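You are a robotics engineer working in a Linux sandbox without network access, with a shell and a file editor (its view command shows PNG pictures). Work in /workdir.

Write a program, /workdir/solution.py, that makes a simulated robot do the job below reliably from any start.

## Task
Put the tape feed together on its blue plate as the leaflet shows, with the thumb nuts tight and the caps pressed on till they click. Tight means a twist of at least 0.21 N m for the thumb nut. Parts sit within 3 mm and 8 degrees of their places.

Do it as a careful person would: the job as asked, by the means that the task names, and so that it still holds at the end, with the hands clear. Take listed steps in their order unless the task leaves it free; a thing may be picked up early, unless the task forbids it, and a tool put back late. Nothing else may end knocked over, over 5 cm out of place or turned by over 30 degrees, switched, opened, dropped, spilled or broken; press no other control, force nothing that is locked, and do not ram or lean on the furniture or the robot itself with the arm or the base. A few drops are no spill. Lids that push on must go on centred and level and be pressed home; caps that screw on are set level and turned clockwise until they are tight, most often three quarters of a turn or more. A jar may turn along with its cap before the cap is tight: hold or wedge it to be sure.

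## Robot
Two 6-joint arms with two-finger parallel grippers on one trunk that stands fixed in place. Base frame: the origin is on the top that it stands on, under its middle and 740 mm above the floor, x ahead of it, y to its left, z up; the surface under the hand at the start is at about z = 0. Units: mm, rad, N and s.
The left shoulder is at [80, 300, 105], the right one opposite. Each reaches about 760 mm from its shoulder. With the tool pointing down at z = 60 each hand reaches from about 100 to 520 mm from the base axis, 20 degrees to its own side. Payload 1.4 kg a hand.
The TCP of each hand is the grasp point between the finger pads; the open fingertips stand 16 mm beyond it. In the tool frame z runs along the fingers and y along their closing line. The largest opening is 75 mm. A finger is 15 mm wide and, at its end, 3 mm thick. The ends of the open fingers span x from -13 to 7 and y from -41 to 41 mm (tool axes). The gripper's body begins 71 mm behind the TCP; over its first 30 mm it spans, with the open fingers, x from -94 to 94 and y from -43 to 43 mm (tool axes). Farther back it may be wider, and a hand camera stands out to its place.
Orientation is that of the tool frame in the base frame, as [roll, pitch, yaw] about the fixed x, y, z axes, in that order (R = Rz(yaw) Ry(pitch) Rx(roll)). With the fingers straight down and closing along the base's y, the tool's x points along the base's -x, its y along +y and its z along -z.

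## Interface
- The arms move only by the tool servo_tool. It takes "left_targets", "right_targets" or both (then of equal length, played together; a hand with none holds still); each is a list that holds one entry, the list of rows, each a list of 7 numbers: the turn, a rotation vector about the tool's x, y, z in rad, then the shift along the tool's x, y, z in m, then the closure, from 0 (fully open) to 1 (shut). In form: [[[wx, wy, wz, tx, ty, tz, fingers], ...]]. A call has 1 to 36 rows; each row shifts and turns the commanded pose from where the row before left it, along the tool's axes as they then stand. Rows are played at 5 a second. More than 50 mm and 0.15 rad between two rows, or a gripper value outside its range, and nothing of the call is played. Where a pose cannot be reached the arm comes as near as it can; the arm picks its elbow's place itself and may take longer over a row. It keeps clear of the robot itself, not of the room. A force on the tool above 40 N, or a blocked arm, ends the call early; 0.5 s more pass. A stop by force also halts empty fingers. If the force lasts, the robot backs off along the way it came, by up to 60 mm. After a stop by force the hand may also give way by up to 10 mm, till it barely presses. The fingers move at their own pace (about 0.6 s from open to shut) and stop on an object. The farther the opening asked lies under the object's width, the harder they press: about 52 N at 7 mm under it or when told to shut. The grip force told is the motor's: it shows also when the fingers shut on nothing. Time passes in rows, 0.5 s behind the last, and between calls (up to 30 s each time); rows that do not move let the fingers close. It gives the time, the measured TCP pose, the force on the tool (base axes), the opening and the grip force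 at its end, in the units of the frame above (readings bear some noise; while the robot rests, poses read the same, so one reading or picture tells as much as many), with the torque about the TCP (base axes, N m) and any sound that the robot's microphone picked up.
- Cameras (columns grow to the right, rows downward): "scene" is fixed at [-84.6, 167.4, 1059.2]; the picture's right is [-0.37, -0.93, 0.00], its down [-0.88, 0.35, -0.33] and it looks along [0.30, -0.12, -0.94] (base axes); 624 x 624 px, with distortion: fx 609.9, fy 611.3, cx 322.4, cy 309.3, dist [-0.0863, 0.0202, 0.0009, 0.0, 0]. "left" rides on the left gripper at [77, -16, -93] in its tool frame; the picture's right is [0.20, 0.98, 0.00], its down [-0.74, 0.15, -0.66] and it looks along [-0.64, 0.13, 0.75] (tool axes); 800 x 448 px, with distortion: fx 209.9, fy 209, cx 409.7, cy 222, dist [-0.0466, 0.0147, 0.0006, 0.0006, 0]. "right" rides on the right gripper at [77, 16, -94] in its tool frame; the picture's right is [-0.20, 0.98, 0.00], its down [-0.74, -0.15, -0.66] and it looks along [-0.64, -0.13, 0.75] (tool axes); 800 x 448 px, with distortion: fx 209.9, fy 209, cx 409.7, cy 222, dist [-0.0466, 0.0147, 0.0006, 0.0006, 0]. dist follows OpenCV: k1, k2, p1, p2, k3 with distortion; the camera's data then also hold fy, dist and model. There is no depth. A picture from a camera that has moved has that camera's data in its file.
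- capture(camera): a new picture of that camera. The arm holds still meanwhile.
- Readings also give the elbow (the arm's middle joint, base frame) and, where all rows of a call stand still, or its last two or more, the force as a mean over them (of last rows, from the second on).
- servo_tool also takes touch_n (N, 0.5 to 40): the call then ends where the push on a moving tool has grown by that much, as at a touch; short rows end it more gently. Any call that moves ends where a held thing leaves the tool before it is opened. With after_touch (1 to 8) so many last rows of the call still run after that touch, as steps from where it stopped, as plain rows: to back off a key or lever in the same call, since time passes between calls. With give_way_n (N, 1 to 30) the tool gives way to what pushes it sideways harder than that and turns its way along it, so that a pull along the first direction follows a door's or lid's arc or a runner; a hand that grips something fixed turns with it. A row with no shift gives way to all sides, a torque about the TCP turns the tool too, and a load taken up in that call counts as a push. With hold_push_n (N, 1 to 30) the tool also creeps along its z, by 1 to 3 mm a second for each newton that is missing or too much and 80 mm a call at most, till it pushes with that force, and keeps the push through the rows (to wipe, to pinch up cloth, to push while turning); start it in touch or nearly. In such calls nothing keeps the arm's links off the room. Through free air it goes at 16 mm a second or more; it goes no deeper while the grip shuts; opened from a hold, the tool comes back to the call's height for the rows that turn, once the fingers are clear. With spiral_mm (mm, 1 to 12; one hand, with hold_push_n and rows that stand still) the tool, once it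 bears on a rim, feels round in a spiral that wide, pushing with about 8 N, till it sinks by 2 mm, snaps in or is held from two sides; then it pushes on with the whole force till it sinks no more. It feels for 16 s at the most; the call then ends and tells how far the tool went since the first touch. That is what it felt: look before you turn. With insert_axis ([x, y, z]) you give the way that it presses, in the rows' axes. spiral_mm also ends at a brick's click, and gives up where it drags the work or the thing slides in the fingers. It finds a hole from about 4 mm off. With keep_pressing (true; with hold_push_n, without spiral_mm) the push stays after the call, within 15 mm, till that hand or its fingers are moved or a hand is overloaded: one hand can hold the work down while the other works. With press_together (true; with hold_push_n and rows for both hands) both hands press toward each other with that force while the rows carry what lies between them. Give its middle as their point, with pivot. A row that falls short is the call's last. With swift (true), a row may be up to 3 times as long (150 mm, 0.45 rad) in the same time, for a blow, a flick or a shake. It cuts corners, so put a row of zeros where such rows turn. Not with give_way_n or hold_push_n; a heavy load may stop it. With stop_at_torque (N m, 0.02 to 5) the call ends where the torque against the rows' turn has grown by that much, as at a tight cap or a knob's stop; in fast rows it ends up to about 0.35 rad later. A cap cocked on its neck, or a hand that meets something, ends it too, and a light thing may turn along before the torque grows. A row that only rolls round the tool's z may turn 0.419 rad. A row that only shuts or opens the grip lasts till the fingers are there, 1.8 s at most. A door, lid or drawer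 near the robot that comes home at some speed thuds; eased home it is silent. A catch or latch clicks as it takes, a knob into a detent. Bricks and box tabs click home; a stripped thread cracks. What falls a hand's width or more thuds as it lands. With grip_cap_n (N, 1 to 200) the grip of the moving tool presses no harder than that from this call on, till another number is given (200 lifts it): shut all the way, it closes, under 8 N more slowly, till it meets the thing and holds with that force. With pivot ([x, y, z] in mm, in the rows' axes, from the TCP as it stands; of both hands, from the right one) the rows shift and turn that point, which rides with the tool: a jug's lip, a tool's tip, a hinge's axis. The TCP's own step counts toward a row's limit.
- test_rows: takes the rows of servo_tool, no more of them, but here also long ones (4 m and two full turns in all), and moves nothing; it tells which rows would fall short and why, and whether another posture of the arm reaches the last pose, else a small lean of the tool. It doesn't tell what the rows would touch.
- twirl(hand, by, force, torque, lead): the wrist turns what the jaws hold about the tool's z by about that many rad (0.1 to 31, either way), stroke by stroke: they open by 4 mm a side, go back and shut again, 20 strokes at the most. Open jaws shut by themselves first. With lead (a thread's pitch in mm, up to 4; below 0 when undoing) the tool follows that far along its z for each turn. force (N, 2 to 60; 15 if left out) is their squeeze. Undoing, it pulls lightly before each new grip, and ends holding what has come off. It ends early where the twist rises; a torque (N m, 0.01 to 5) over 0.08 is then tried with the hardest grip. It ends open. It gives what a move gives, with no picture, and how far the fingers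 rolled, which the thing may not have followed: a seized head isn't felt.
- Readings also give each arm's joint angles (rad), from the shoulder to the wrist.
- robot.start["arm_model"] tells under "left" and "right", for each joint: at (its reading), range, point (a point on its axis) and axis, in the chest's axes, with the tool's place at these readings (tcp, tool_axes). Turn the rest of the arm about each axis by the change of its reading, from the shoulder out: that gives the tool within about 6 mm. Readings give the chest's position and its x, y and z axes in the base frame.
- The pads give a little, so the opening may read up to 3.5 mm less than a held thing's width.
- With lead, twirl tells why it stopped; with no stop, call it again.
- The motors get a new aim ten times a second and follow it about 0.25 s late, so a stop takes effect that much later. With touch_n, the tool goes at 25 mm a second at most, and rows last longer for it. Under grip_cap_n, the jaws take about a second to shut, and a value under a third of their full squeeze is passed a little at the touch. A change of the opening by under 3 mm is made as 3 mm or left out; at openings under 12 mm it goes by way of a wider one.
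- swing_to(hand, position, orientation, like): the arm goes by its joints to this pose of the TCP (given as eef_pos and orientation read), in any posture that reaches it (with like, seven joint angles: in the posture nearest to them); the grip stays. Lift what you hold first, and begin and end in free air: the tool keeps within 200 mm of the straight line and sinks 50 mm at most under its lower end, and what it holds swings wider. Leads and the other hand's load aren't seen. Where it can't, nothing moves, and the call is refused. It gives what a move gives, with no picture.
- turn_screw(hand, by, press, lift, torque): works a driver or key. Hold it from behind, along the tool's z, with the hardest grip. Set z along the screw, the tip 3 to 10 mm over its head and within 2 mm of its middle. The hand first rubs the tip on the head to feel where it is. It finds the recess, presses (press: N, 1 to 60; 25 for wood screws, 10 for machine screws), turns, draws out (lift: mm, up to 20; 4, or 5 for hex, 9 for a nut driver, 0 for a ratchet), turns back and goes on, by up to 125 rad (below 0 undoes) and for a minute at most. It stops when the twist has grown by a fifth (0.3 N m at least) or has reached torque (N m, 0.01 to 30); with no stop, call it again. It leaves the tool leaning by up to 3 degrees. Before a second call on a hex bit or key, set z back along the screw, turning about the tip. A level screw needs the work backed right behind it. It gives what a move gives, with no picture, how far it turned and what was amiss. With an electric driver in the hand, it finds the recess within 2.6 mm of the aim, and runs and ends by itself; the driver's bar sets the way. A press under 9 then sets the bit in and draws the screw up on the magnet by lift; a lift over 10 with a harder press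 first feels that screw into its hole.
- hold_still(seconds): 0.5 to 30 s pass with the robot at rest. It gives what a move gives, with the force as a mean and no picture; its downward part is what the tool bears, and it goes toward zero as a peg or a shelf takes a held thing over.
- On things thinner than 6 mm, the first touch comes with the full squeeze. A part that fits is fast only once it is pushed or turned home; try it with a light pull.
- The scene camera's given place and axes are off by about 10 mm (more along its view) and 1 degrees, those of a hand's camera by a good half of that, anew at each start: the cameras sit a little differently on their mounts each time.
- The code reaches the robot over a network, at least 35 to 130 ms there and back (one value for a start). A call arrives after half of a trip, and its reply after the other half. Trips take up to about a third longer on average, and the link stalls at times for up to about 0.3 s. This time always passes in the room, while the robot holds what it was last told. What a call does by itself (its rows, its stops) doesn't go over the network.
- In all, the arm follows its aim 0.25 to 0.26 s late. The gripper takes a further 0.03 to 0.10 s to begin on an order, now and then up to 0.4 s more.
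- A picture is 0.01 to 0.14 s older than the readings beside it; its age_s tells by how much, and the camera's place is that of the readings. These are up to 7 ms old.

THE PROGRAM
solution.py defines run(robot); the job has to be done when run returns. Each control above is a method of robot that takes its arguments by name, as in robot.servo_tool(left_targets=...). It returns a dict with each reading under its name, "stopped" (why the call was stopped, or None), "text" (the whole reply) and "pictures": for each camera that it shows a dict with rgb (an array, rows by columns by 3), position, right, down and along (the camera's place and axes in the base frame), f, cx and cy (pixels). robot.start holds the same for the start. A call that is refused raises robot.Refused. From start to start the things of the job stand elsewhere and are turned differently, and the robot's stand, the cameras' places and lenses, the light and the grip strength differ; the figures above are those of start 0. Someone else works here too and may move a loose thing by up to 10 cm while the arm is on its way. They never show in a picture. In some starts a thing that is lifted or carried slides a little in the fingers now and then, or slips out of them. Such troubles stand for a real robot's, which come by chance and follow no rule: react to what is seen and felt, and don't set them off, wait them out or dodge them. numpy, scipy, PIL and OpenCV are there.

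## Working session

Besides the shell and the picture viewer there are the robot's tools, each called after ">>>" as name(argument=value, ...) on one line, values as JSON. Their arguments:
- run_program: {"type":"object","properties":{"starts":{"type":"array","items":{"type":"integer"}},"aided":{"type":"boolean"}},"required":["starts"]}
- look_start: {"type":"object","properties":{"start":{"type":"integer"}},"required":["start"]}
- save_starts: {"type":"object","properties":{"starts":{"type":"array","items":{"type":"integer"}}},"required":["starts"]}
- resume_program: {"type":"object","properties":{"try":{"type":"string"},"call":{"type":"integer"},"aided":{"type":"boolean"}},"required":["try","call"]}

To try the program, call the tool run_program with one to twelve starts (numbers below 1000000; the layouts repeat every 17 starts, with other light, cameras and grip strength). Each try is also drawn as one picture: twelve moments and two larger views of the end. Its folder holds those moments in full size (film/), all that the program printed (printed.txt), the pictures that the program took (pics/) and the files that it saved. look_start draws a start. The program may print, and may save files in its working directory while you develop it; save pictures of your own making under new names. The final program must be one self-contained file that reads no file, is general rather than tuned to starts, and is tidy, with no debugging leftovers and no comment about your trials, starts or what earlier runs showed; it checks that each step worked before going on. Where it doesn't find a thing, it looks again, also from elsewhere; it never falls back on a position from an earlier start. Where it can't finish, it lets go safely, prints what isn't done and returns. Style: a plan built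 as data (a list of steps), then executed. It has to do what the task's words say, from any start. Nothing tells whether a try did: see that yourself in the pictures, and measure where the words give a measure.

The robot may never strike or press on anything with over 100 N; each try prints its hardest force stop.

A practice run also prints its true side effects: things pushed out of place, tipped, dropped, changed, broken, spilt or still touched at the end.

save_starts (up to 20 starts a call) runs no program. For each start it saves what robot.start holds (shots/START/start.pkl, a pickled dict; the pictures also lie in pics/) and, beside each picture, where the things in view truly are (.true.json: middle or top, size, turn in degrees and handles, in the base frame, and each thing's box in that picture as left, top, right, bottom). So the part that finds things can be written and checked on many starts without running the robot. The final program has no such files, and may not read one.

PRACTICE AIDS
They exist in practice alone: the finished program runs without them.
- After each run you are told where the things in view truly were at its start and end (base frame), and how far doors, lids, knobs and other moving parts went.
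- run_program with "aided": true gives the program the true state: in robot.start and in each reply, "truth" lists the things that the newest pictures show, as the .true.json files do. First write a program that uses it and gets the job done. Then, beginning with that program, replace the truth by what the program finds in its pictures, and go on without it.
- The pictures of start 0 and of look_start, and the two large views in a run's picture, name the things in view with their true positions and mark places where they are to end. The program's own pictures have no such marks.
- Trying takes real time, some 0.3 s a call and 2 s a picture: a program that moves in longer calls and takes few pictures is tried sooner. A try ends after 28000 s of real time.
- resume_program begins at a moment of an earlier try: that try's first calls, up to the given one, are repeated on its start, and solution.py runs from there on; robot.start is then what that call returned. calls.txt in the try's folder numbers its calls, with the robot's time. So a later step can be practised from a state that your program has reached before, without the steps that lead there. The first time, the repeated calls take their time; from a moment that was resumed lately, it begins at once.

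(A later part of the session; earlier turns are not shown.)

View /workdir/v/leaf.png

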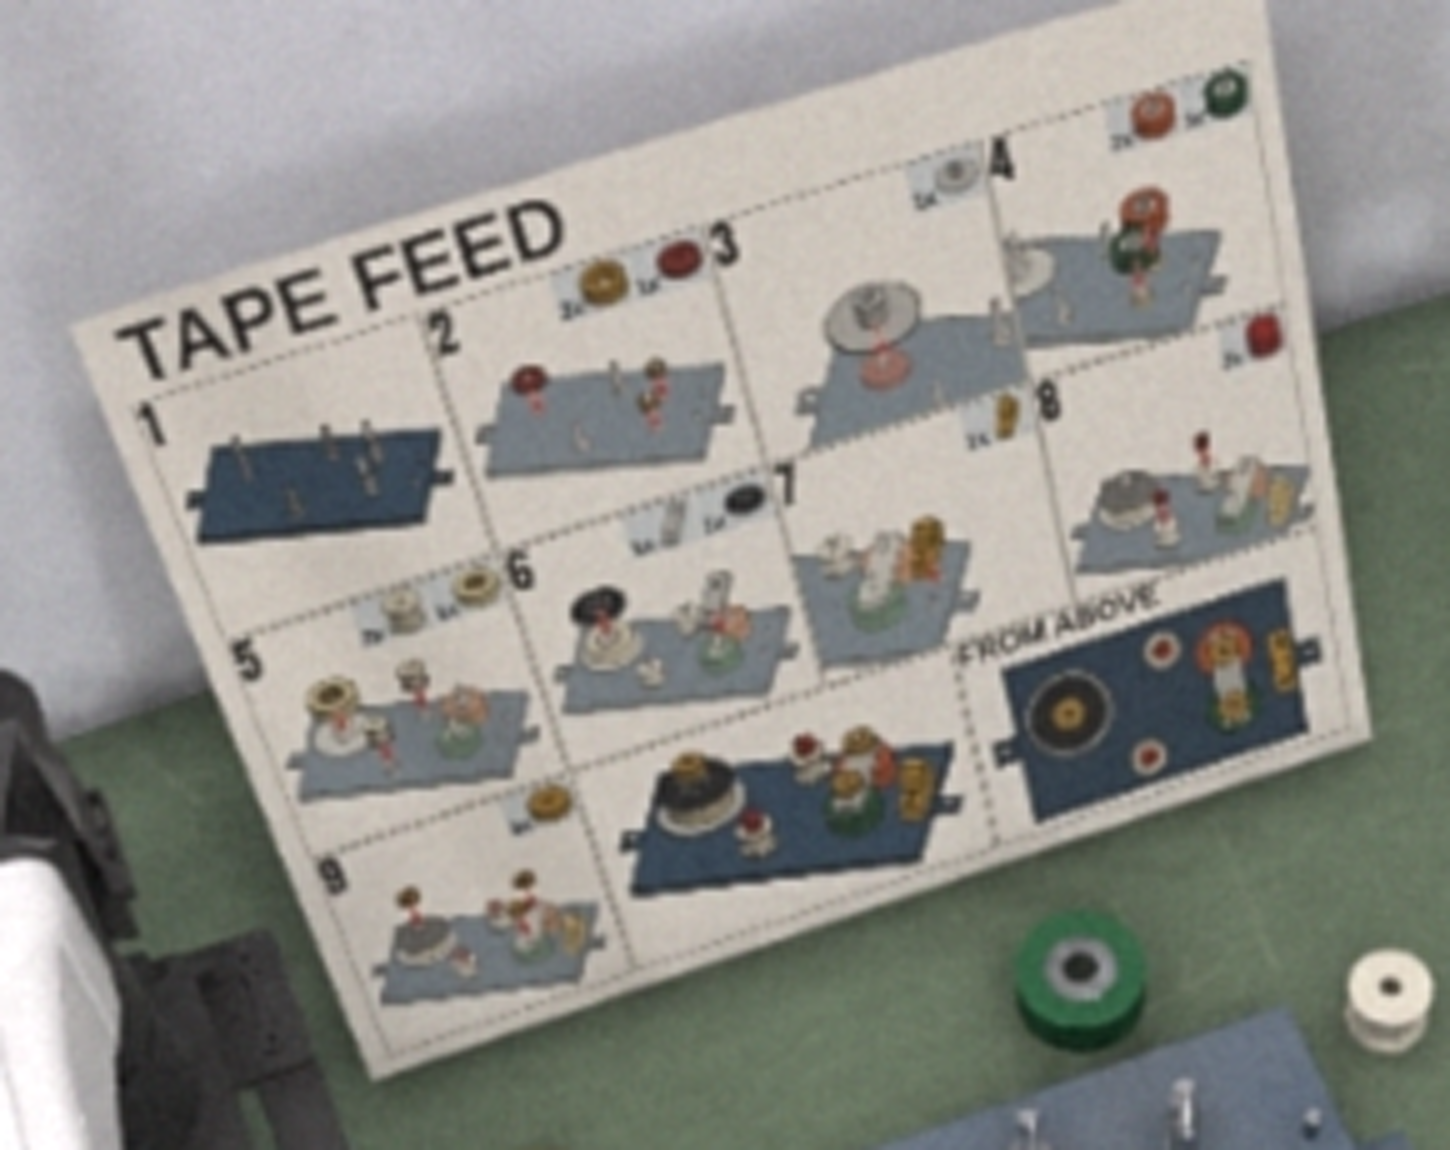

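View /workdir/v/m0.png

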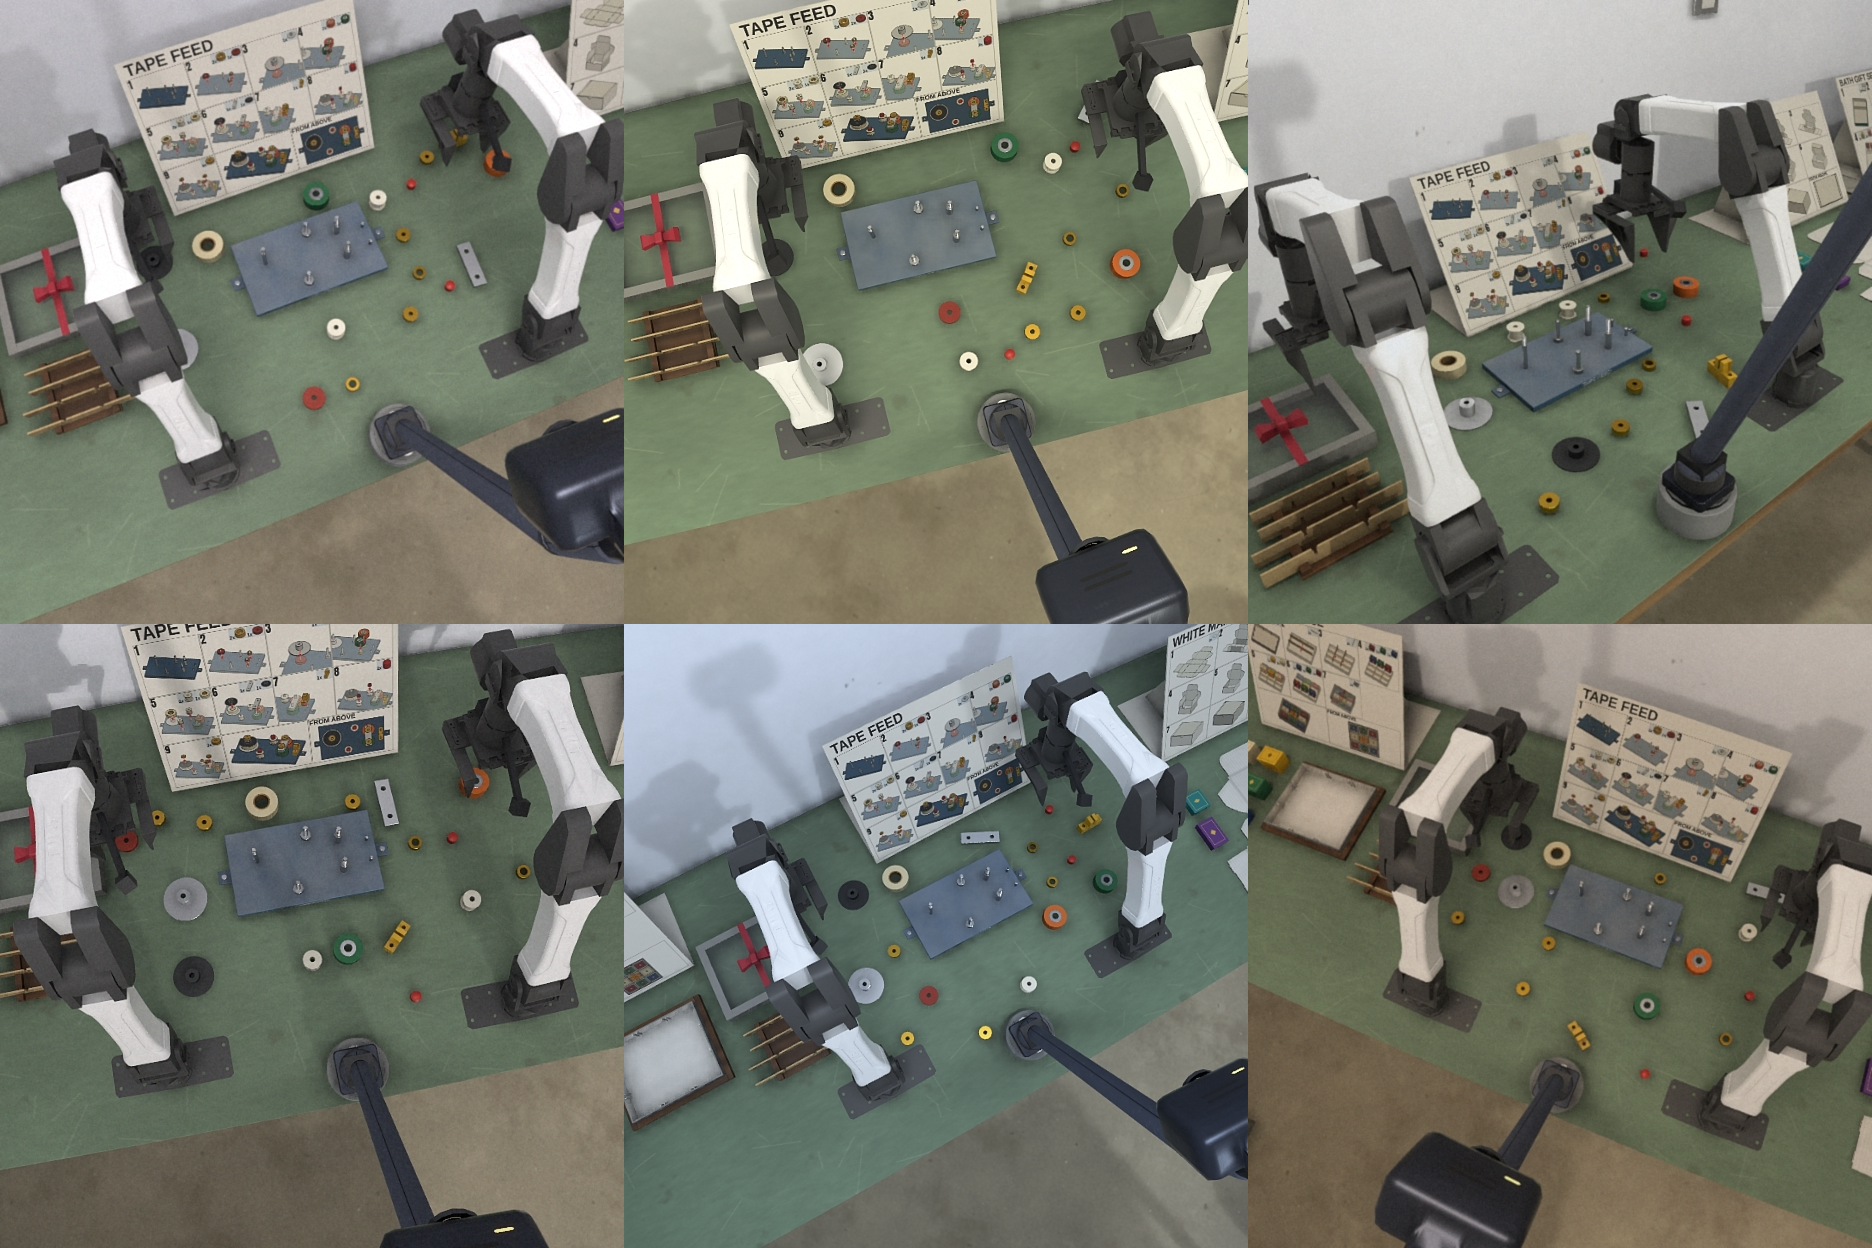

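View /workdir/v/m6.png

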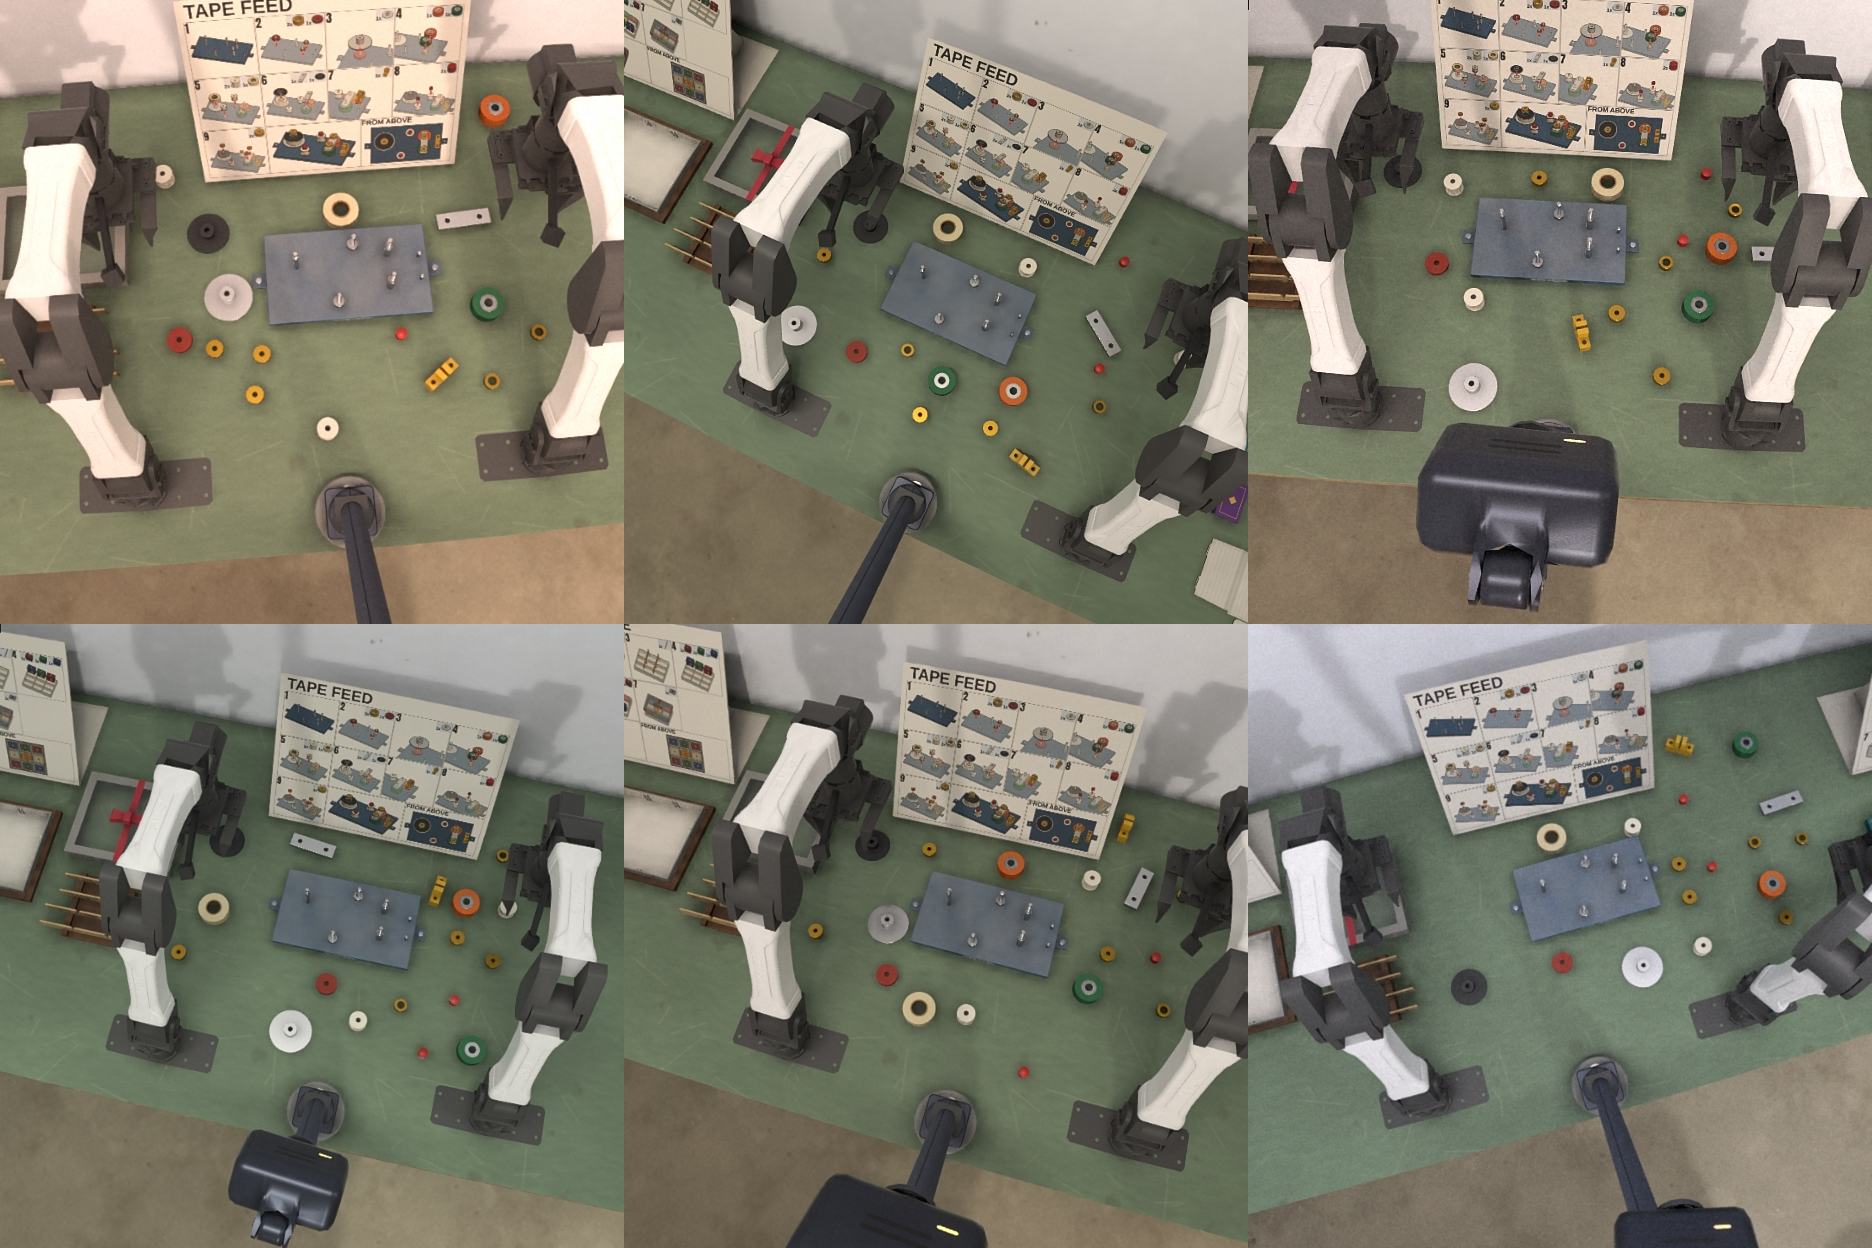

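View /workdir/v/m12.png

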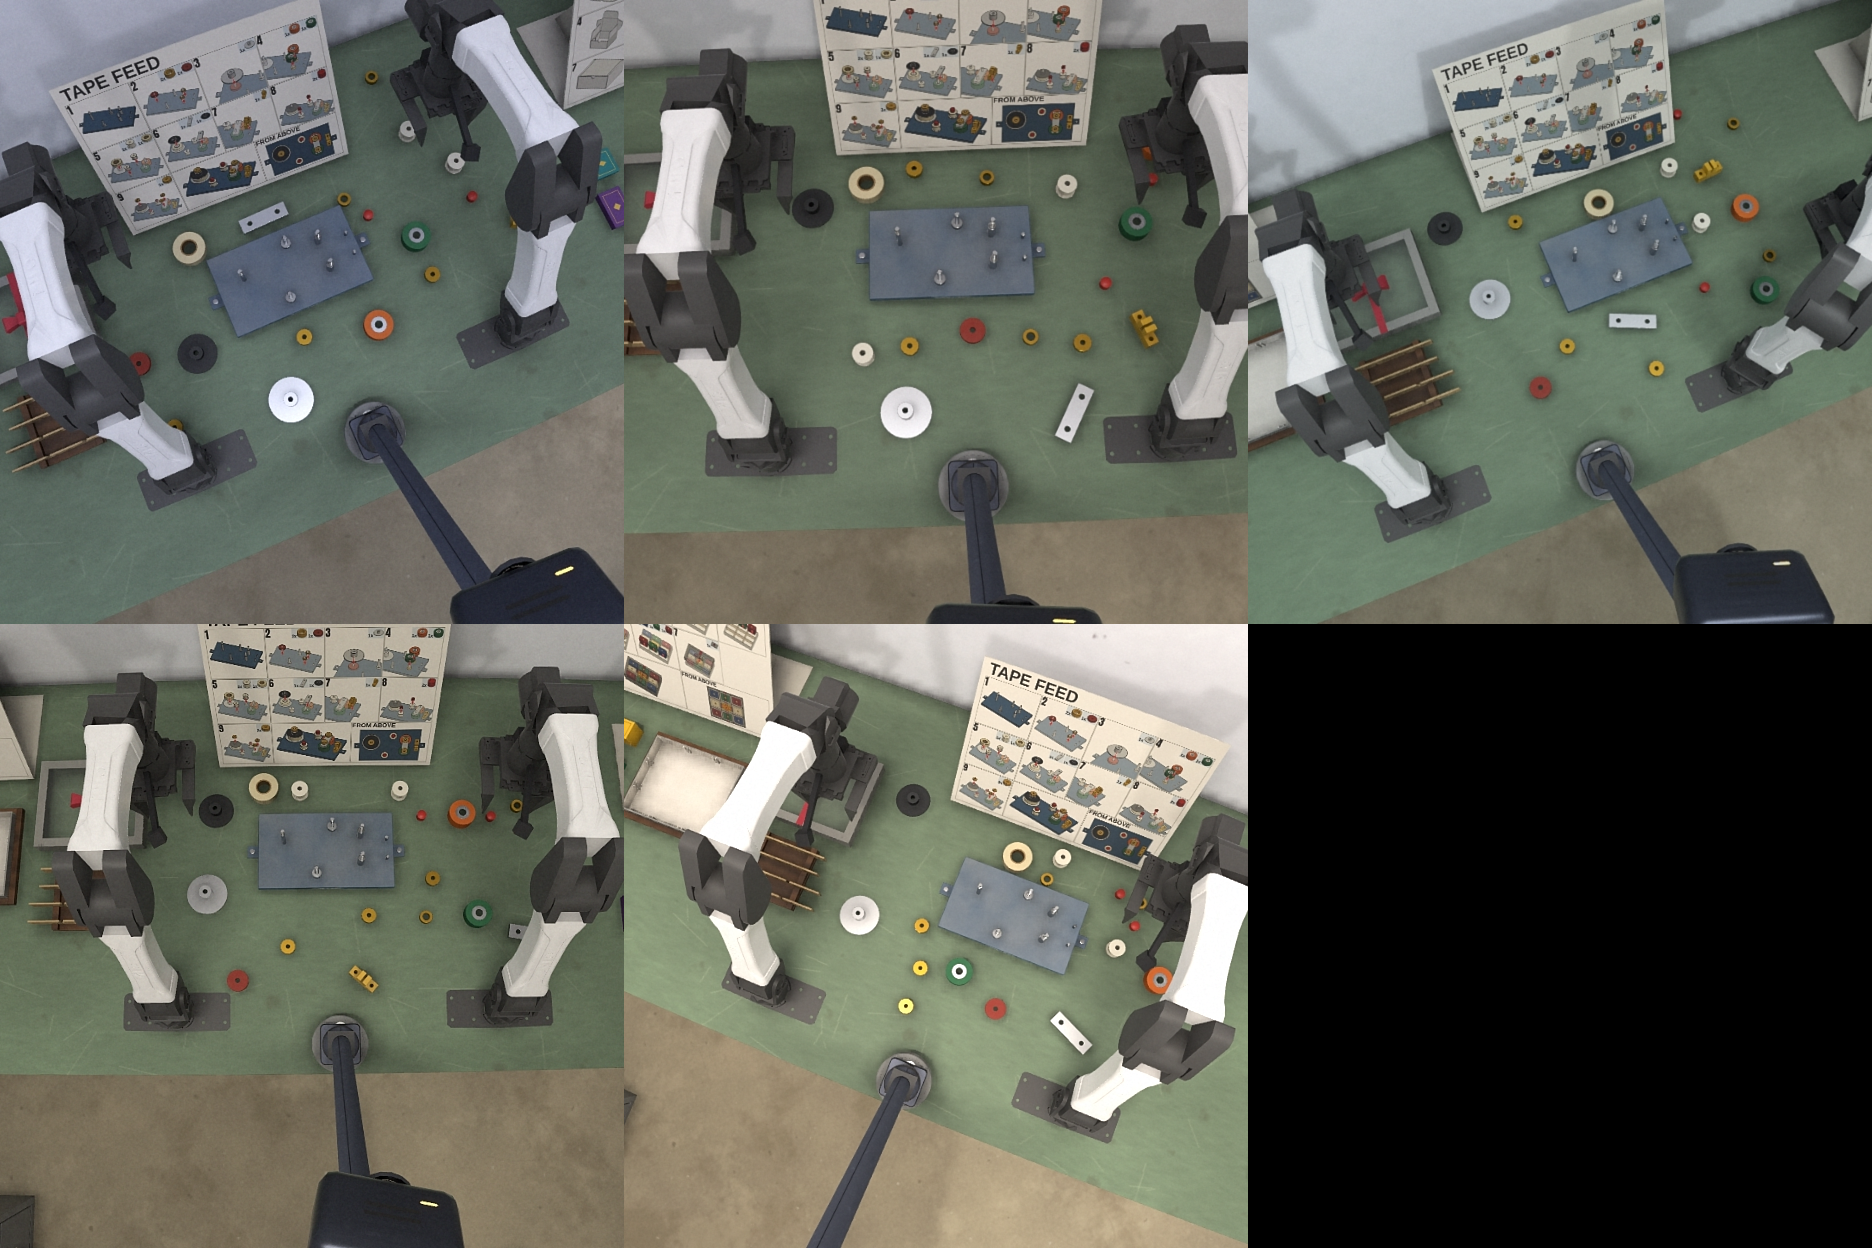

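```bash
cd /workdir; python3 -c "
import json, collections
D=collections.defaultdict(list)
for i in range(17):
    seen={}
    for c in ['scene','left','right']:
        for t in json.load(open(f'shots/{i}/pics/000_{c}.true.json'))['things']:
            seen[(t['name'],tuple(t['centre']))]=t
    for (n,c),t in seen.items(): D[n].append((i,int(c[0]),int(c[1]),int(t['yaw']),t['tilt'],tuple(t['size'])))
for n,l in D.items():
    print(n,len(l),set(a[5] for a in l),set(a[4] for a in l))
    print('   ',' '.join(f'{a[0]}:({a[1]},{a[2]})' for a in l))
"
```

```text
brake washer 17 {(40.0, 40.0, 8.0)} {0}
    0:(114,108) 1:(212,48) 2:(439,169) 3:(465,323) 4:(174,140) 5:(351,324) 6:(278,241) 7:(199,203) 8:(310,210) 9:(232,31) 10:(218,172) 11:(236,4) 12:(267,325) 13:(235,-10) 14:(179,49) 15:(117,187) 16:(183,-111)
reel platter 17 {(78.0, 78.0, 23.0)} {0}
    0:(285,305) 1:(175,294) 2:(353,130) 3:(340,235) 4:(258,248) 5:(340,235) 6:(342,162) 7:(197,330) 8:(102,126) 9:(132,76) 10:(315,200) 11:(186,-140) 12:(106,107) 13:(113,96) 14:(371,77) 15:(283,248) 16:(256,200)
small tape reel 17 {(58.0, 58.0, 19.0)} {0}
    0:(453,189) 1:(481,192) 2:(472,95) 3:(486,73) 4:(439,81) 5:(449,184) 6:(472,-29) 7:(489,149) 8:(480,-75) 9:(328,271) 10:(172,96) 11:(481,-43) 12:(421,168) 13:(487,154) 14:(470,-189) 15:(492,140) 16:(475,-46)
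keeper disc 17 {(70.0, 70.0, 16.0)} {0}
    0:(464,294) 1:(389,337) 2:(178,56) 3:(203,241) 4:(453,181) 5:(463,289) 6:(454,190) 7:(433,291) 8:(492,296) 9:(474,284) 10:(466,282) 11:(240,187) 12:(243,225) 13:(453,244) 14:(540,109) 15:(451,235) 16:(514,192)
roller bush 34 {(24.0, 24.0, 10.0)} {0}
    0:(260,-160) 0:(111,37) 1:(292,-199) 1:(357,-321) 2:(261,-172) 2:(478,-259) 3:(276,-360) 3:(364,-182) 4:(264,-225) 4:(358,-230) 5:(202,-275) 5:(480,-44) 6:(174,-237) 6:(245,-322) 7:(241,118) 7:(292,-246) 8:(334,-179) 8:(444,-303) 9:(558,-252) 9:(221,-110) 10:(286,-323) 10:(520,-329) 11:(345,-525) 11:(362,-430) 12:(600,-269) 12:(397,-122) 13:(494,-45) 13:(222,-99) 14:(538,-523) 14:(249,-458) 15:(455,-359) 15:(233,-167) 16:(479,-305) 16:(456,-116)
drive roller 17 {(51.0, 51.0, 22.0)} {0}
    0:(477,-39) 1:(489,-126) 2:(404,-323) 3:(198,-25) 4:(207,-330) 5:(206,-108) 6:(295,-246) 7:(215,36) 8:(255,-231) 9:(166,-250) 10:(288,-183) 11:(570,-485) 12:(280,-210) 13:(401,-281) 14:(189,-415) 15:(237,-265) 16:(223,-21)
pinch roller 17 {(51.0, 51.0, 22.0)} {0}
    0:(417,-405) 1:(221,-284) 2:(397,-408) 3:(455,-312) 4:(191,-184) 5:(331,-175) 6:(639,-310) 7:(252,-89) 8:(364,-273) 9:(442,-195) 10:(491,7) 11:(269,-429) 12:(162,-82) 13:(545,-328) 14:(356,-456) 15:(436,-246) 16:(347,-384)
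roller bridge 17 {(26.0, 88.0, 10.0)} {0}
    0:(239,-259) 1:(540,-316) 2:(109,-130) 3:(448,-147) 4:(436,-136) 5:(533,-270) 6:(444,-229) 7:(423,-203) 8:(362,-372) 9:(498,116) 10:(513,-243) 11:(428,-512) 12:(423,25) 13:(102,-157) 14:(229,-156) 15:(197,-368) 16:(193,-260)
guide roller 34 {(32.0, 32.0, 24.0)} {0}
    0:(214,27) 0:(425,-146) 1:(118,36) 1:(437,-205) 2:(480,-169) 2:(480,-49) 3:(190,38) 3:(242,-252) 4:(507,-387) 4:(91,-56) 5:(429,-253) 5:(317,-383) 6:(557,260) 6:(122,22) 7:(480,-23) 7:(440,-360) 8:(461,198) 8:(246,138) 9:(174,-40) 9:(449,-275) 10:(184,14) 10:(501,-149) 11:(457,-203) 11:(191,-260) 12:(469,-284) 12:(379,-336) 13:(202,159) 13:(471,-174) 14:(491,-351) 14:(359,-360) 15:(486,70) 15:(485,-126) 16:(505,-129) 16:(375,-286)
tape guide 16 {(18.0, 56.0, 40.0)} {0}
    0:(495,-343) 1:(238,-102) 2:(164,-244) 3:(203,-112) 4:(344,-377) 5:(102,-4) 6:(190,-159) 7:(145,-158) 8:(198,-41) 9:(455,-139) 10:(637,-195) 11:(602,-351) 12:(250,-401) 13:(226,-275) 14:(455,-422) 15:(116,-46)
thumb nut 51 {(28.0, 28.0, 15.0)} {0}
    0:(340,-162) 0:(479,-277) 0:(191,-109) 1:(280,359) 1:(142,-87) 1:(155,-176) 2:(172,-25) 2:(231,-109) 2:(123,145) 3:(459,-87) 3:(494,262) 3:(469,180) 4:(116,221) 4:(293,160) 4:(49,74) 5:(236,322) 5:(255,123) 5:(148,134) 6:(244,113) 6:(182,128) 6:(258,186) 7:(340,344) 7:(174,-79) 7:(143,46) 8:(133,-171) 8:(235,-97) 8:(484,47) 9:(230,313) 9:(370,-191) 9:(340,-263) 10:(261,324) 10:(481,168) 10:(362,-206) 11:(290,-267) 11:(359,-268) 11:(199,-435) 12:(206,-207) 12:(140,306) 12:(194,43) 13:(212,87) 13:(512,75) 13:(208,-177) 14:(495,-23) 14:(230,-24) 14:(130,-160) 15:(178,93) 15:(235,-59) 15:(306,-183) 16:(279,78) 16:(202,50) 16:(126,49)
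post cap 18 {(18.0, 18.0, 16.0)} {0}
    0:(215,-201) 1:(113,-38) 2:(315,-322) 3:(361,-249) 4:(288,-293) 5:(82,-149) 6:(259,-105) 7:(358,-220) 8:(516,-253) 9:(143,-166) 10:(381,-295) 11:(337,-331) 12:(352,-149) 13:(481,-318) 14:(238,-311) 15:(432,-305) 16:(482,-261) 16:(432,-308)
```

```bash
cd /workdir; mkdir -p dev; cat > dev/base.py <<'EOF'
import numpy as np, cv2, pickle, time, math
from scipy.spatial.transform import Rotation as Rot

def rpy(o): return Rot.from_euler('xyz', o).as_matrix()
def down(yaw=0.0, lean=0.0):
    return Rot.from_euler('z', yaw).as_matrix() @ Rot.from_euler('y', -lean).as_matrix() @ np.diag([-1., 1., -1.])

class Arm:
    def __init__(s, robot, side):
        s.robot, s.side = robot, side
        s.last = robot.start
        s.p, s.R = s.pose()
        s.grip = 0.0
    def pose(s):
        return np.array(s.last[s.side + '_eef_pos'], float), rpy(s.last[s.side + '_orientation'])
    def rows(s, p, R, step=40., turn=0.12, n=None):
        rv = Rot.from_matrix(s.R.T @ R).as_rotvec()
        d = np.asarray(p, float) - s.p
        n = n or max(1, int(np.ceil(max(np.linalg.norm(d) / step, np.linalg.norm(rv) / turn))))
        out = []; Rc = s.R
        for i in range(n):
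            out.append([*(rv / n), *(Rc.T @ d / n / 1000), s.grip])
            Rc = Rc @ Rot.from_rotvec(rv / n).as_matrix()
        return [[float(v) for v in r] for r in out]
    def go(s, p, R=None, step=40., turn=0.12, n=None, still=0, **kw):
        R = s.R if R is None else R
        rows = s.rows(p, R, step, turn, n) + [[0, 0, 0, 0, 0, 0, s.grip]] * still
        s.last = s.robot.servo_tool(**{s.side + '_targets': [rows]}, **kw)
        s.p, s.R = np.array(p, float), R
        return s.last
    def report(s, tag=''):
        p, R = s.pose()
        print(tag, 't', s.last['time_s'], 'cmd', s.p.round(1), 'err', (p - s.p).round(1), 'rot', np.degrees(Rot.from_matrix(R @ s.R.T).as_rotvec()).round(1), 'F', s.last[s.side + '_force'], 'T', s.last[s.side + '_wrist_torque'], 'open', s.last[s.side + '_opening'], s.last['stopped'])
EOF
cat dev/base.py > solution.py; cat >> solution.py <<'EOF'

def run(robot):
    a = Arm(robot, 'right')
    log = []
    def cap(tag):
        r = robot.capture(camera='right')
        log.append((tag, r))
    r = a.go([330, -200, 200], down(0.3)); a.report()
    print(r.keys()); print(r['text']); print(list(r['pictures']))
    r = a.go([330, -200, 200], down(0.3)); a.report()
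    r = a.go([330, -200, 200], down(0.3), still=5); a.report()
    r = robot.capture(camera='right'); print(r.keys()); print(r['text'])
    for y in (-100, 0, 100):
        for z, x in ((110, 520), (210, 560)):
            a.go([x - 60, y, z + 40], down(0.0, 0.35)); a.report()
            a.go([x, y, z], down(0.0, 0.35)); a.report(); cap('leaf')
    a.go([420, 0, 160], down(0))
    for p, yaw in (([420, 0, 100], 0), ([380, -60, 90], 0), ([370, 60, 90], 0), ([370, -40, 90], 1.2), ([370, -40, 90], 0.6), ([330, -100, 70], 1.4)):
        a.go(p, down(yaw)); a.report(); cap('plate')
    pickle.dump(log, open('log.pkl', 'wb'))
EOF
```

```text
(no output)
```

>>> run_program(starts=[0], aided=true)

```text
start 0: the program ran to its end; ended at 29 s after 35 calls; force stops 4, the hardest at 62 N; side effects: none; picture: runs/003_start0/film.png
truly, at the start (base frame, mm): brake washer middle [114.0, 108.0, 4.0], turned 109.0 degrees; reel platter middle [285.0, 305.0, 12.0], turned 174.0 degrees; small tape reel middle [453.0, 189.0, 10.0], turned 50.0 degrees; keeper disc middle [464.0, 294.0, 8.0], turned -148.0 degrees; roller bush middle [260.0, -160.0, 5.0], turned 135.0 degrees; roller bush middle [111.0, 37.0, 5.0], turned -130.0 degrees; drive roller middle [477.0, -39.0, 11.0], turned -42.0 degrees; pinch roller middle [417.0, -405.0, 11.0], turned -48.0 degrees; roller bridge middle [239.0, -259.0, 5.0], turned -94.0 degrees; guide roller middle [214.0, 27.0, 12.0], turned 155.0 degrees; guide roller middle [425.0, -146.0, 12.0], turned 112.0 degrees; tape guide middle [495.0, -343.0, 20.0], turned -175.0 degrees; thumb nut middle [340.0, -162.0, 8.0], turned 16.0 degrees; thumb nut middle [479.0, -277.0, 8.0], turned -10.0 degrees; thumb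 nut middle [191.0, -109.0, 8.0], turned 74.0 degrees; post cap middle [215.0, -201.0, 8.0], turned -176.0 degrees
truly, at the end (base frame, mm): brake washer middle [114.0, 108.0, 4.0], turned 109.0 degrees; reel platter middle [285.0, 305.0, 12.0], turned 174.0 degrees; small tape reel middle [453.0, 189.0, 10.0], turned 50.0 degrees; keeper disc middle [464.0, 294.0, 8.0], turned -148.0 degrees; roller bush middle [260.0, -160.0, 5.0], turned 135.0 degrees; roller bush middle [111.0, 37.0, 5.0], turned -130.0 degrees; drive roller middle [486.0, -39.0, 11.0], turned -50.0 degrees; pinch roller middle [417.0, -405.0, 11.0], turned -48.0 degrees; roller bridge middle [239.0, -259.0, 5.0], turned -94.0 degrees; guide roller middle [214.0, 27.0, 12.0], turned 155.0 degrees; tape guide middle [495.0, -343.0, 20.0], turned -175.0 degrees; thumb nut middle [479.0, -277.0, 8.0], turned -10.0 degrees; thumb nut middle [191.0, -109.0, 8.0], turned 74.0 degrees; post cap middle [215.0, -201.0, 8.0], turned -176.0 degrees; post cap middle [436.0, -224.0, 8.0], turned 96.0 degrees; tape feed leaflet middle [639.0, 20.0, 133.0], turned -90.0 degrees
 0.04, 0.13] open 74.4 None
 t 11.1 cmd [520.   0. 110.] err [  0.7 -55.6 -92.1] rot [ 1.3 -0.3 -7.8] F [4.8, 3.7, 4.6] T [-0.16, 0.07, 0.03] open 74.8 stopped in row 2 (right hand): the force on the tool passed its limit at 40 N (the readings are from after the stop); the commanded pose is now the measured one
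 t 12.4 cmd [500.   0. 250.] err [   9.9  -51.1 -136.6] rot [ 2.  -1.4 -7.6] F [0.6, -0.3, -0.9] T [0.04, -0.06, 0.04] open 75.0 None
 t 13.1 cmd [560.   0. 210.] err [-49.7 -53.4 -94.4] rot [ 2.  -1.4 -7.8] F [-2.0, -1.1, 0.6] T [0.04, -0.03, -0.04] open 75.0 None
 t 14.6 cmd [460. 100. 150.] err [-33.7 -59.1 -96.6] rot [-2.8 -0.1 -6.6] F [-3.2, -9.1, -0.8] T [0.17, 0.0, 0.13] open 75.0 None
 t 15.5 cmd [520. 100. 110.] err [-39.  -51.  -89.4] rot [ 1.5 -1.4 -9.1] F [-1.5, -1.2, 0.8] T [0.01, -0.04, -0.04] open 75.0 None
 t 16.4 cmd [500. 100. 250.] err [ -19.2  -50.8 -215.4] rot [ 2.2 -2.  -8.8] F [-0.6, -0.9, 1.4] T [-0.01, -0.02, 0.0] open 75.0 None
 t 17.1 cmd [560. 100. 210.] err [ -79.   -53.8 -177. ] rot [ 1.7 -1.6 -8.8] F [-0.8, -0.7, 5.3] T [-0.17, 0.04, -0.08] open 74.8 None
 t 19.5 cmd [420.   0. 100.] err [ 26.7  23.3 -74.5] rot [ 15.1 -30.8  -9.1] F [1.6, -0.1, 5.5] T [-0.05, 0.17, 0.05] open 74.8 stopped in row 1 (right hand): the arm was blocked (hand on something outside); the commanded pose is now the measured one
 t 20.5 cmd [380. -60.  90.] err [ 71.7  71.3 -70.8] rot [ 24.8 -40.9 -10. ] F [14.3, 11.3, 14.9] T [-1.43, 1.4, 0.34] open 74.8 None
 t 21.8 cmd [370.  60.  90.] err [ 81.9 -40.2 -68.5] rot [ 16.8 -39.3  -5.8] F [0.1, -4.4, 13.4] T [-0.14, 1.16, 0.03] open 75.0 stopped in row 4 (right hand): the force on the tool passed its limit at 52 N (the readings are from after the stop); the commanded pose is now the measured one
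 t 24.4 cmd [370. -40.  90.] err [ 75.7  60.7 -65.1] rot [ 43.5 -30.9 -34.2] F [-3.7, 4.2, 3.6] T [-0.46, 0.22, -0.49] open 75.0 stopped in row 10 (right hand): the force on the tool passed its limit at 50 N (the readings are from after the stop); the commanded pose is now the measured one
 t 26.2 cmd [370. -40.  90.] err [ 82.6  55.4 -65. ] rot [ 42.3 -33.3 -32.5] F [2.4, 3.1, 2.0] T [-0.08, 0.01, 0.11] open 74.8 None
 t 28.5 cmd [ 330. -100.   70.] err [113.7 135.1 -39.1] rot [ 59.2 -19.1 -59.7] F [1.0, -1.5, 7.2] T [-0.41, 0.97, 0.44] open 75.0 stopped in row 6 (right hand): the force on the tool passed its limit at 62 N (the readings are from after the stop); the commanded pose is now the measured one
```

```bash
cd /workdir; ls runs/003_start0 runs/003_start0/pics | head -60; cat runs/003_start0/printed.txt | cut -c1-420 | head -90; cat runs/003_start0/calls.txt | head -20
```

```text
runs/003_start0:
calls.txt
film
film.png
log.pkl
pics
printed.txt
solution.py

runs/003_start0/pics:
000_left.json
000_left.png
000_right.json
000_right.png
000_scene.json
000_scene.png
004_right.json
004_right.png
008_right.json
008_right.png
011_right.json
011_right.png
015_right.json
015_right.png
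018_right.json
018_right.png
021_right.json
021_right.png
025_right.json
025_right.png
028_right.json
028_right.png
030_right.json
030_right.png
033_right.json
033_right.png
035_right.json
035_right.png
037_right.json
037_right.png
040_right.json
040_right.png
 t 1.3 cmd [ 330. -200.  200.] err [ 28.9 -37.3 -32.6] rot [ 0.6 -0.3 -7. ] F [3.8, 0.9, 0.2] T [0.05, -0.02, 0.02] open 75.0 None
dict_keys(['stopped', 'text', 'time_s', 'left_eef_pos', 'left_orientation', 'left_force', 'left_wrist_torque', 'left_opening', 'left_gripper_force', 'left_joint angles', 'left_elbow', 'right_eef_pos', 'right_orientation', 'right_force', 'right_wrist_torque', 'right_opening', 'right_gripper_force', 'right_joint angles', 'right_elbow', 'right hand out of reach, approached as far as the arm can', "right joints allow a t
time_s: 1.3
left_eef_pos: [399.9, 296.3, 130.1]
left_orientation: [-3.133, 0.009, -3.135]
left_force: [-0.1, 0.6, 0.2]
left_wrist_torque: [-0.03, 0.01, 0.03]
left_opening: 75.0
left_gripper_force: 0.0
left_joint angles: [0.005, 0.435, 0.0, 1.272, 1.426, 1.562, 0.012]
left_elbow: [191.0, 299.0, 345.2]
right_eef_pos: [358.9, -237.3, 167.4]
right_orientation: [3.133, 0.007, -2.964]
right_force: [3.8, 0.9, 0.2]
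right_wrist_torque: [0.05, -0.02, 0.02]
right_opening: 75.0
right_gripper_force: 0.1
right_joint angles: [0.199, 0.312, 0.0, 1.293, 1.529, 1.562, 0.021]
right_elbow: [158.9, -279.8, 356.1]
right hand out of reach, approached as far as the arm can: row 3 (row 3: joint 4 at its end (1 is at the shoulder); short by 23.0 mm and 0.052 rad)
right joints allow a turn about the tool's z of: [2.094, -2.094]
chest position: [-0.1, 0.0, 105.0]
chest axes: [[1.0, 0.0, 0.0], [0.0, 1.0, 0.0], [0.0, 0.0, 1.0]]
[]
 t 2.1 cmd [ 330. -200.  200.] err [ 28.5 -37.  -32.1] rot [ 0.6 -0.4 -7. ] F [3.3, 0.1, 2.0] T [0.05, -0.02, 0.01] open 75.0 None
 t 3.9 cmd [ 330. -200.  200.] err [ 28.4 -37.  -32.1] rot [ 0.6 -0.4 -7. ] F [2.7, 0.4, 1.1] T [0.04, -0.02, 0.03] open 75.0 None
dict_keys(['stopped', 'text', 'taken', 'truth', 'pictures'])
taken
 t 5.7 cmd [ 460. -100.  150.] err [ 35.5 -57.7 -30.2] rot [ 0.4  0.4 -6.6] F [-4.9, -1.9, -1.7] T [0.02, 0.06, 0.07] open 75.0 None
 t 6.7 cmd [ 520. -100.  110.] err [ 43.2 -66.8 -24.7] rot [ 0.4 -1.1 -8.1] F [-3.2, -1.0, -0.3] T [0.01, -0.04, -0.02] open 75.0 None
 t 7.6 cmd [ 500. -100.  250.] err [  64.   -66.3 -134.6] rot [ 0.9 -2.6 -7.8] F [-1.0, -0.3, 0.4] T [0.01, -0.09, -0.04] open 75.0 None
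 t 8.3 cmd [ 560. -100.  210.] err [   0.7  -67.8 -100.8] rot [ 0.4 -1.3 -7.8] F [-1.6, -0.3, 0.1] T [-0.01, -0.01, -0.04] open 75.0 None
 t 9.9 cmd [460.   0. 150.] err [  5.9 -65.5 -99.6] rot [-2.3  0.6 -5.7] F [-1.9, -5.1, 10.2] T [0.42, 0.04, 0.13] open 74.4 None
 t 11.1 cmd [520.   0. 110.] err [  0.7 -55.6 -92.1] rot [ 1.3 -0.3 -7.8] F [4.8, 3.7, 4.6] T [-0.16, 0.07, 0.03] open 74.8 stopped in row 2 (right hand): the force on the tool passed its limit at 40 N (the readings are from after the stop); the commanded pose is now the measured one
 t 12.4 cmd [500.   0. 250.] err [   9.9  -51.1 -136.6] rot [ 2.  -1.4 -7.6] F [0.6, -0.3, -0.9] T [0.04, -0.06, 0.04] open 75.0 None
 t 13.1 cmd [560.   0. 210.] err [-49.7 -53.4 -94.4] rot [ 2.  -1.4 -7.8] F [-2.0, -1.1, 0.6] T [0.04, -0.03, -0.04] open 75.0 None
 t 14.6 cmd [460. 100. 150.] err [-33.7 -59.1 -96.6] rot [-2.8 -0.1 -6.6] F [-3.2, -9.1, -0.8] T [0.17, 0.0, 0.13] open 75.0 None
 t 15.5 cmd [520. 100. 110.] err [-39.  -51.  -89.4] rot [ 1.5 -1.4 -9.1] F [-1.5, -1.2, 0.8] T [0.01, -0.04, -0.04] open 75.0 None
 t 16.4 cmd [500. 100. 250.] err [ -19.2  -50.8 -215.4] rot [ 2.2 -2.  -8.8] F [-0.6, -0.9, 1.4] T [-0.01, -0.02, 0.0] open 75.0 None
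 t 17.1 cmd [560. 100. 210.] err [ -79.   -53.8 -177. ] rot [ 1.7 -1.6 -8.8] F [-0.8, -0.7, 5.3] T [-0.17, 0.04, -0.08] open 74.8 None
 t 19.5 cmd [420.   0. 100.] err [ 26.7  23.3 -74.5] rot [ 15.1 -30.8  -9.1] F [1.6, -0.1, 5.5] T [-0.05, 0.17, 0.05] open 74.8 stopped in row 1 (right hand): the arm was blocked (hand on something outside); the commanded pose is now the measured one
 t 20.5 cmd [380. -60.  90.] err [ 71.7  71.3 -70.8] rot [ 24.8 -40.9 -10. ] F [14.3, 11.3, 14.9] T [-1.43, 1.4, 0.34] open 74.8 None
 t 21.8 cmd [370.  60.  90.] err [ 81.9 -40.2 -68.5] rot [ 16.8 -39.3  -5.8] F [0.1, -4.4, 13.4] T [-0.14, 1.16, 0.03] open 75.0 stopped in row 4 (right hand): the force on the tool passed its limit at 52 N (the readings are from after the stop); the commanded pose is now the measured one
 t 24.4 cmd [370. -40.  90.] err [ 75.7  60.7 -65.1] rot [ 43.5 -30.9 -34.2] F [-3.7, 4.2, 3.6] T [-0.46, 0.22, -0.49] open 75.0 stopped in row 10 (right hand): the force on the tool passed its limit at 50 N (the readings are from after the stop); the commanded pose is now the measured one
 t 26.2 cmd [370. -40.  90.] err [ 82.6  55.4 -65. ] rot [ 42.3 -33.3 -32.5] F [2.4, 3.1, 2.0] T [-0.08, 0.01, 0.11] open 74.8 None
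 t 28.5 cmd [ 330. -100.   70.] err [113.7 135.1 -39.1] rot [ 59.2 -19.1 -59.7] F [1.0, -1.5, 7.2] T [-0.41, 0.97, 0.44] open 75.0 stopped in row 6 (right hand): the force on the tool passed its limit at 62 N (the readings are from after the stop); the commanded pose is now the measured one
1 1.3 s servo_tool
2 2.1 s servo_tool
3 3.9 s servo_tool
4 3.9 s capture
5 5.7 s servo_tool
6 6.7 s servo_tool
7 6.7 s capture
8 7.6 s servo_tool
9 8.3 s servo_tool
10 8.4 s capture
11 9.9 s servo_tool
12 11.1 s servo_tool
13 11.2 s capture
14 12.4 s servo_tool
15 13.1 s servo_tool
16 13.2 s capture
17 14.6 s servo_tool
18 15.5 s servo_tool
19 15.6 s capture
20 16.4 s servo_tool
```

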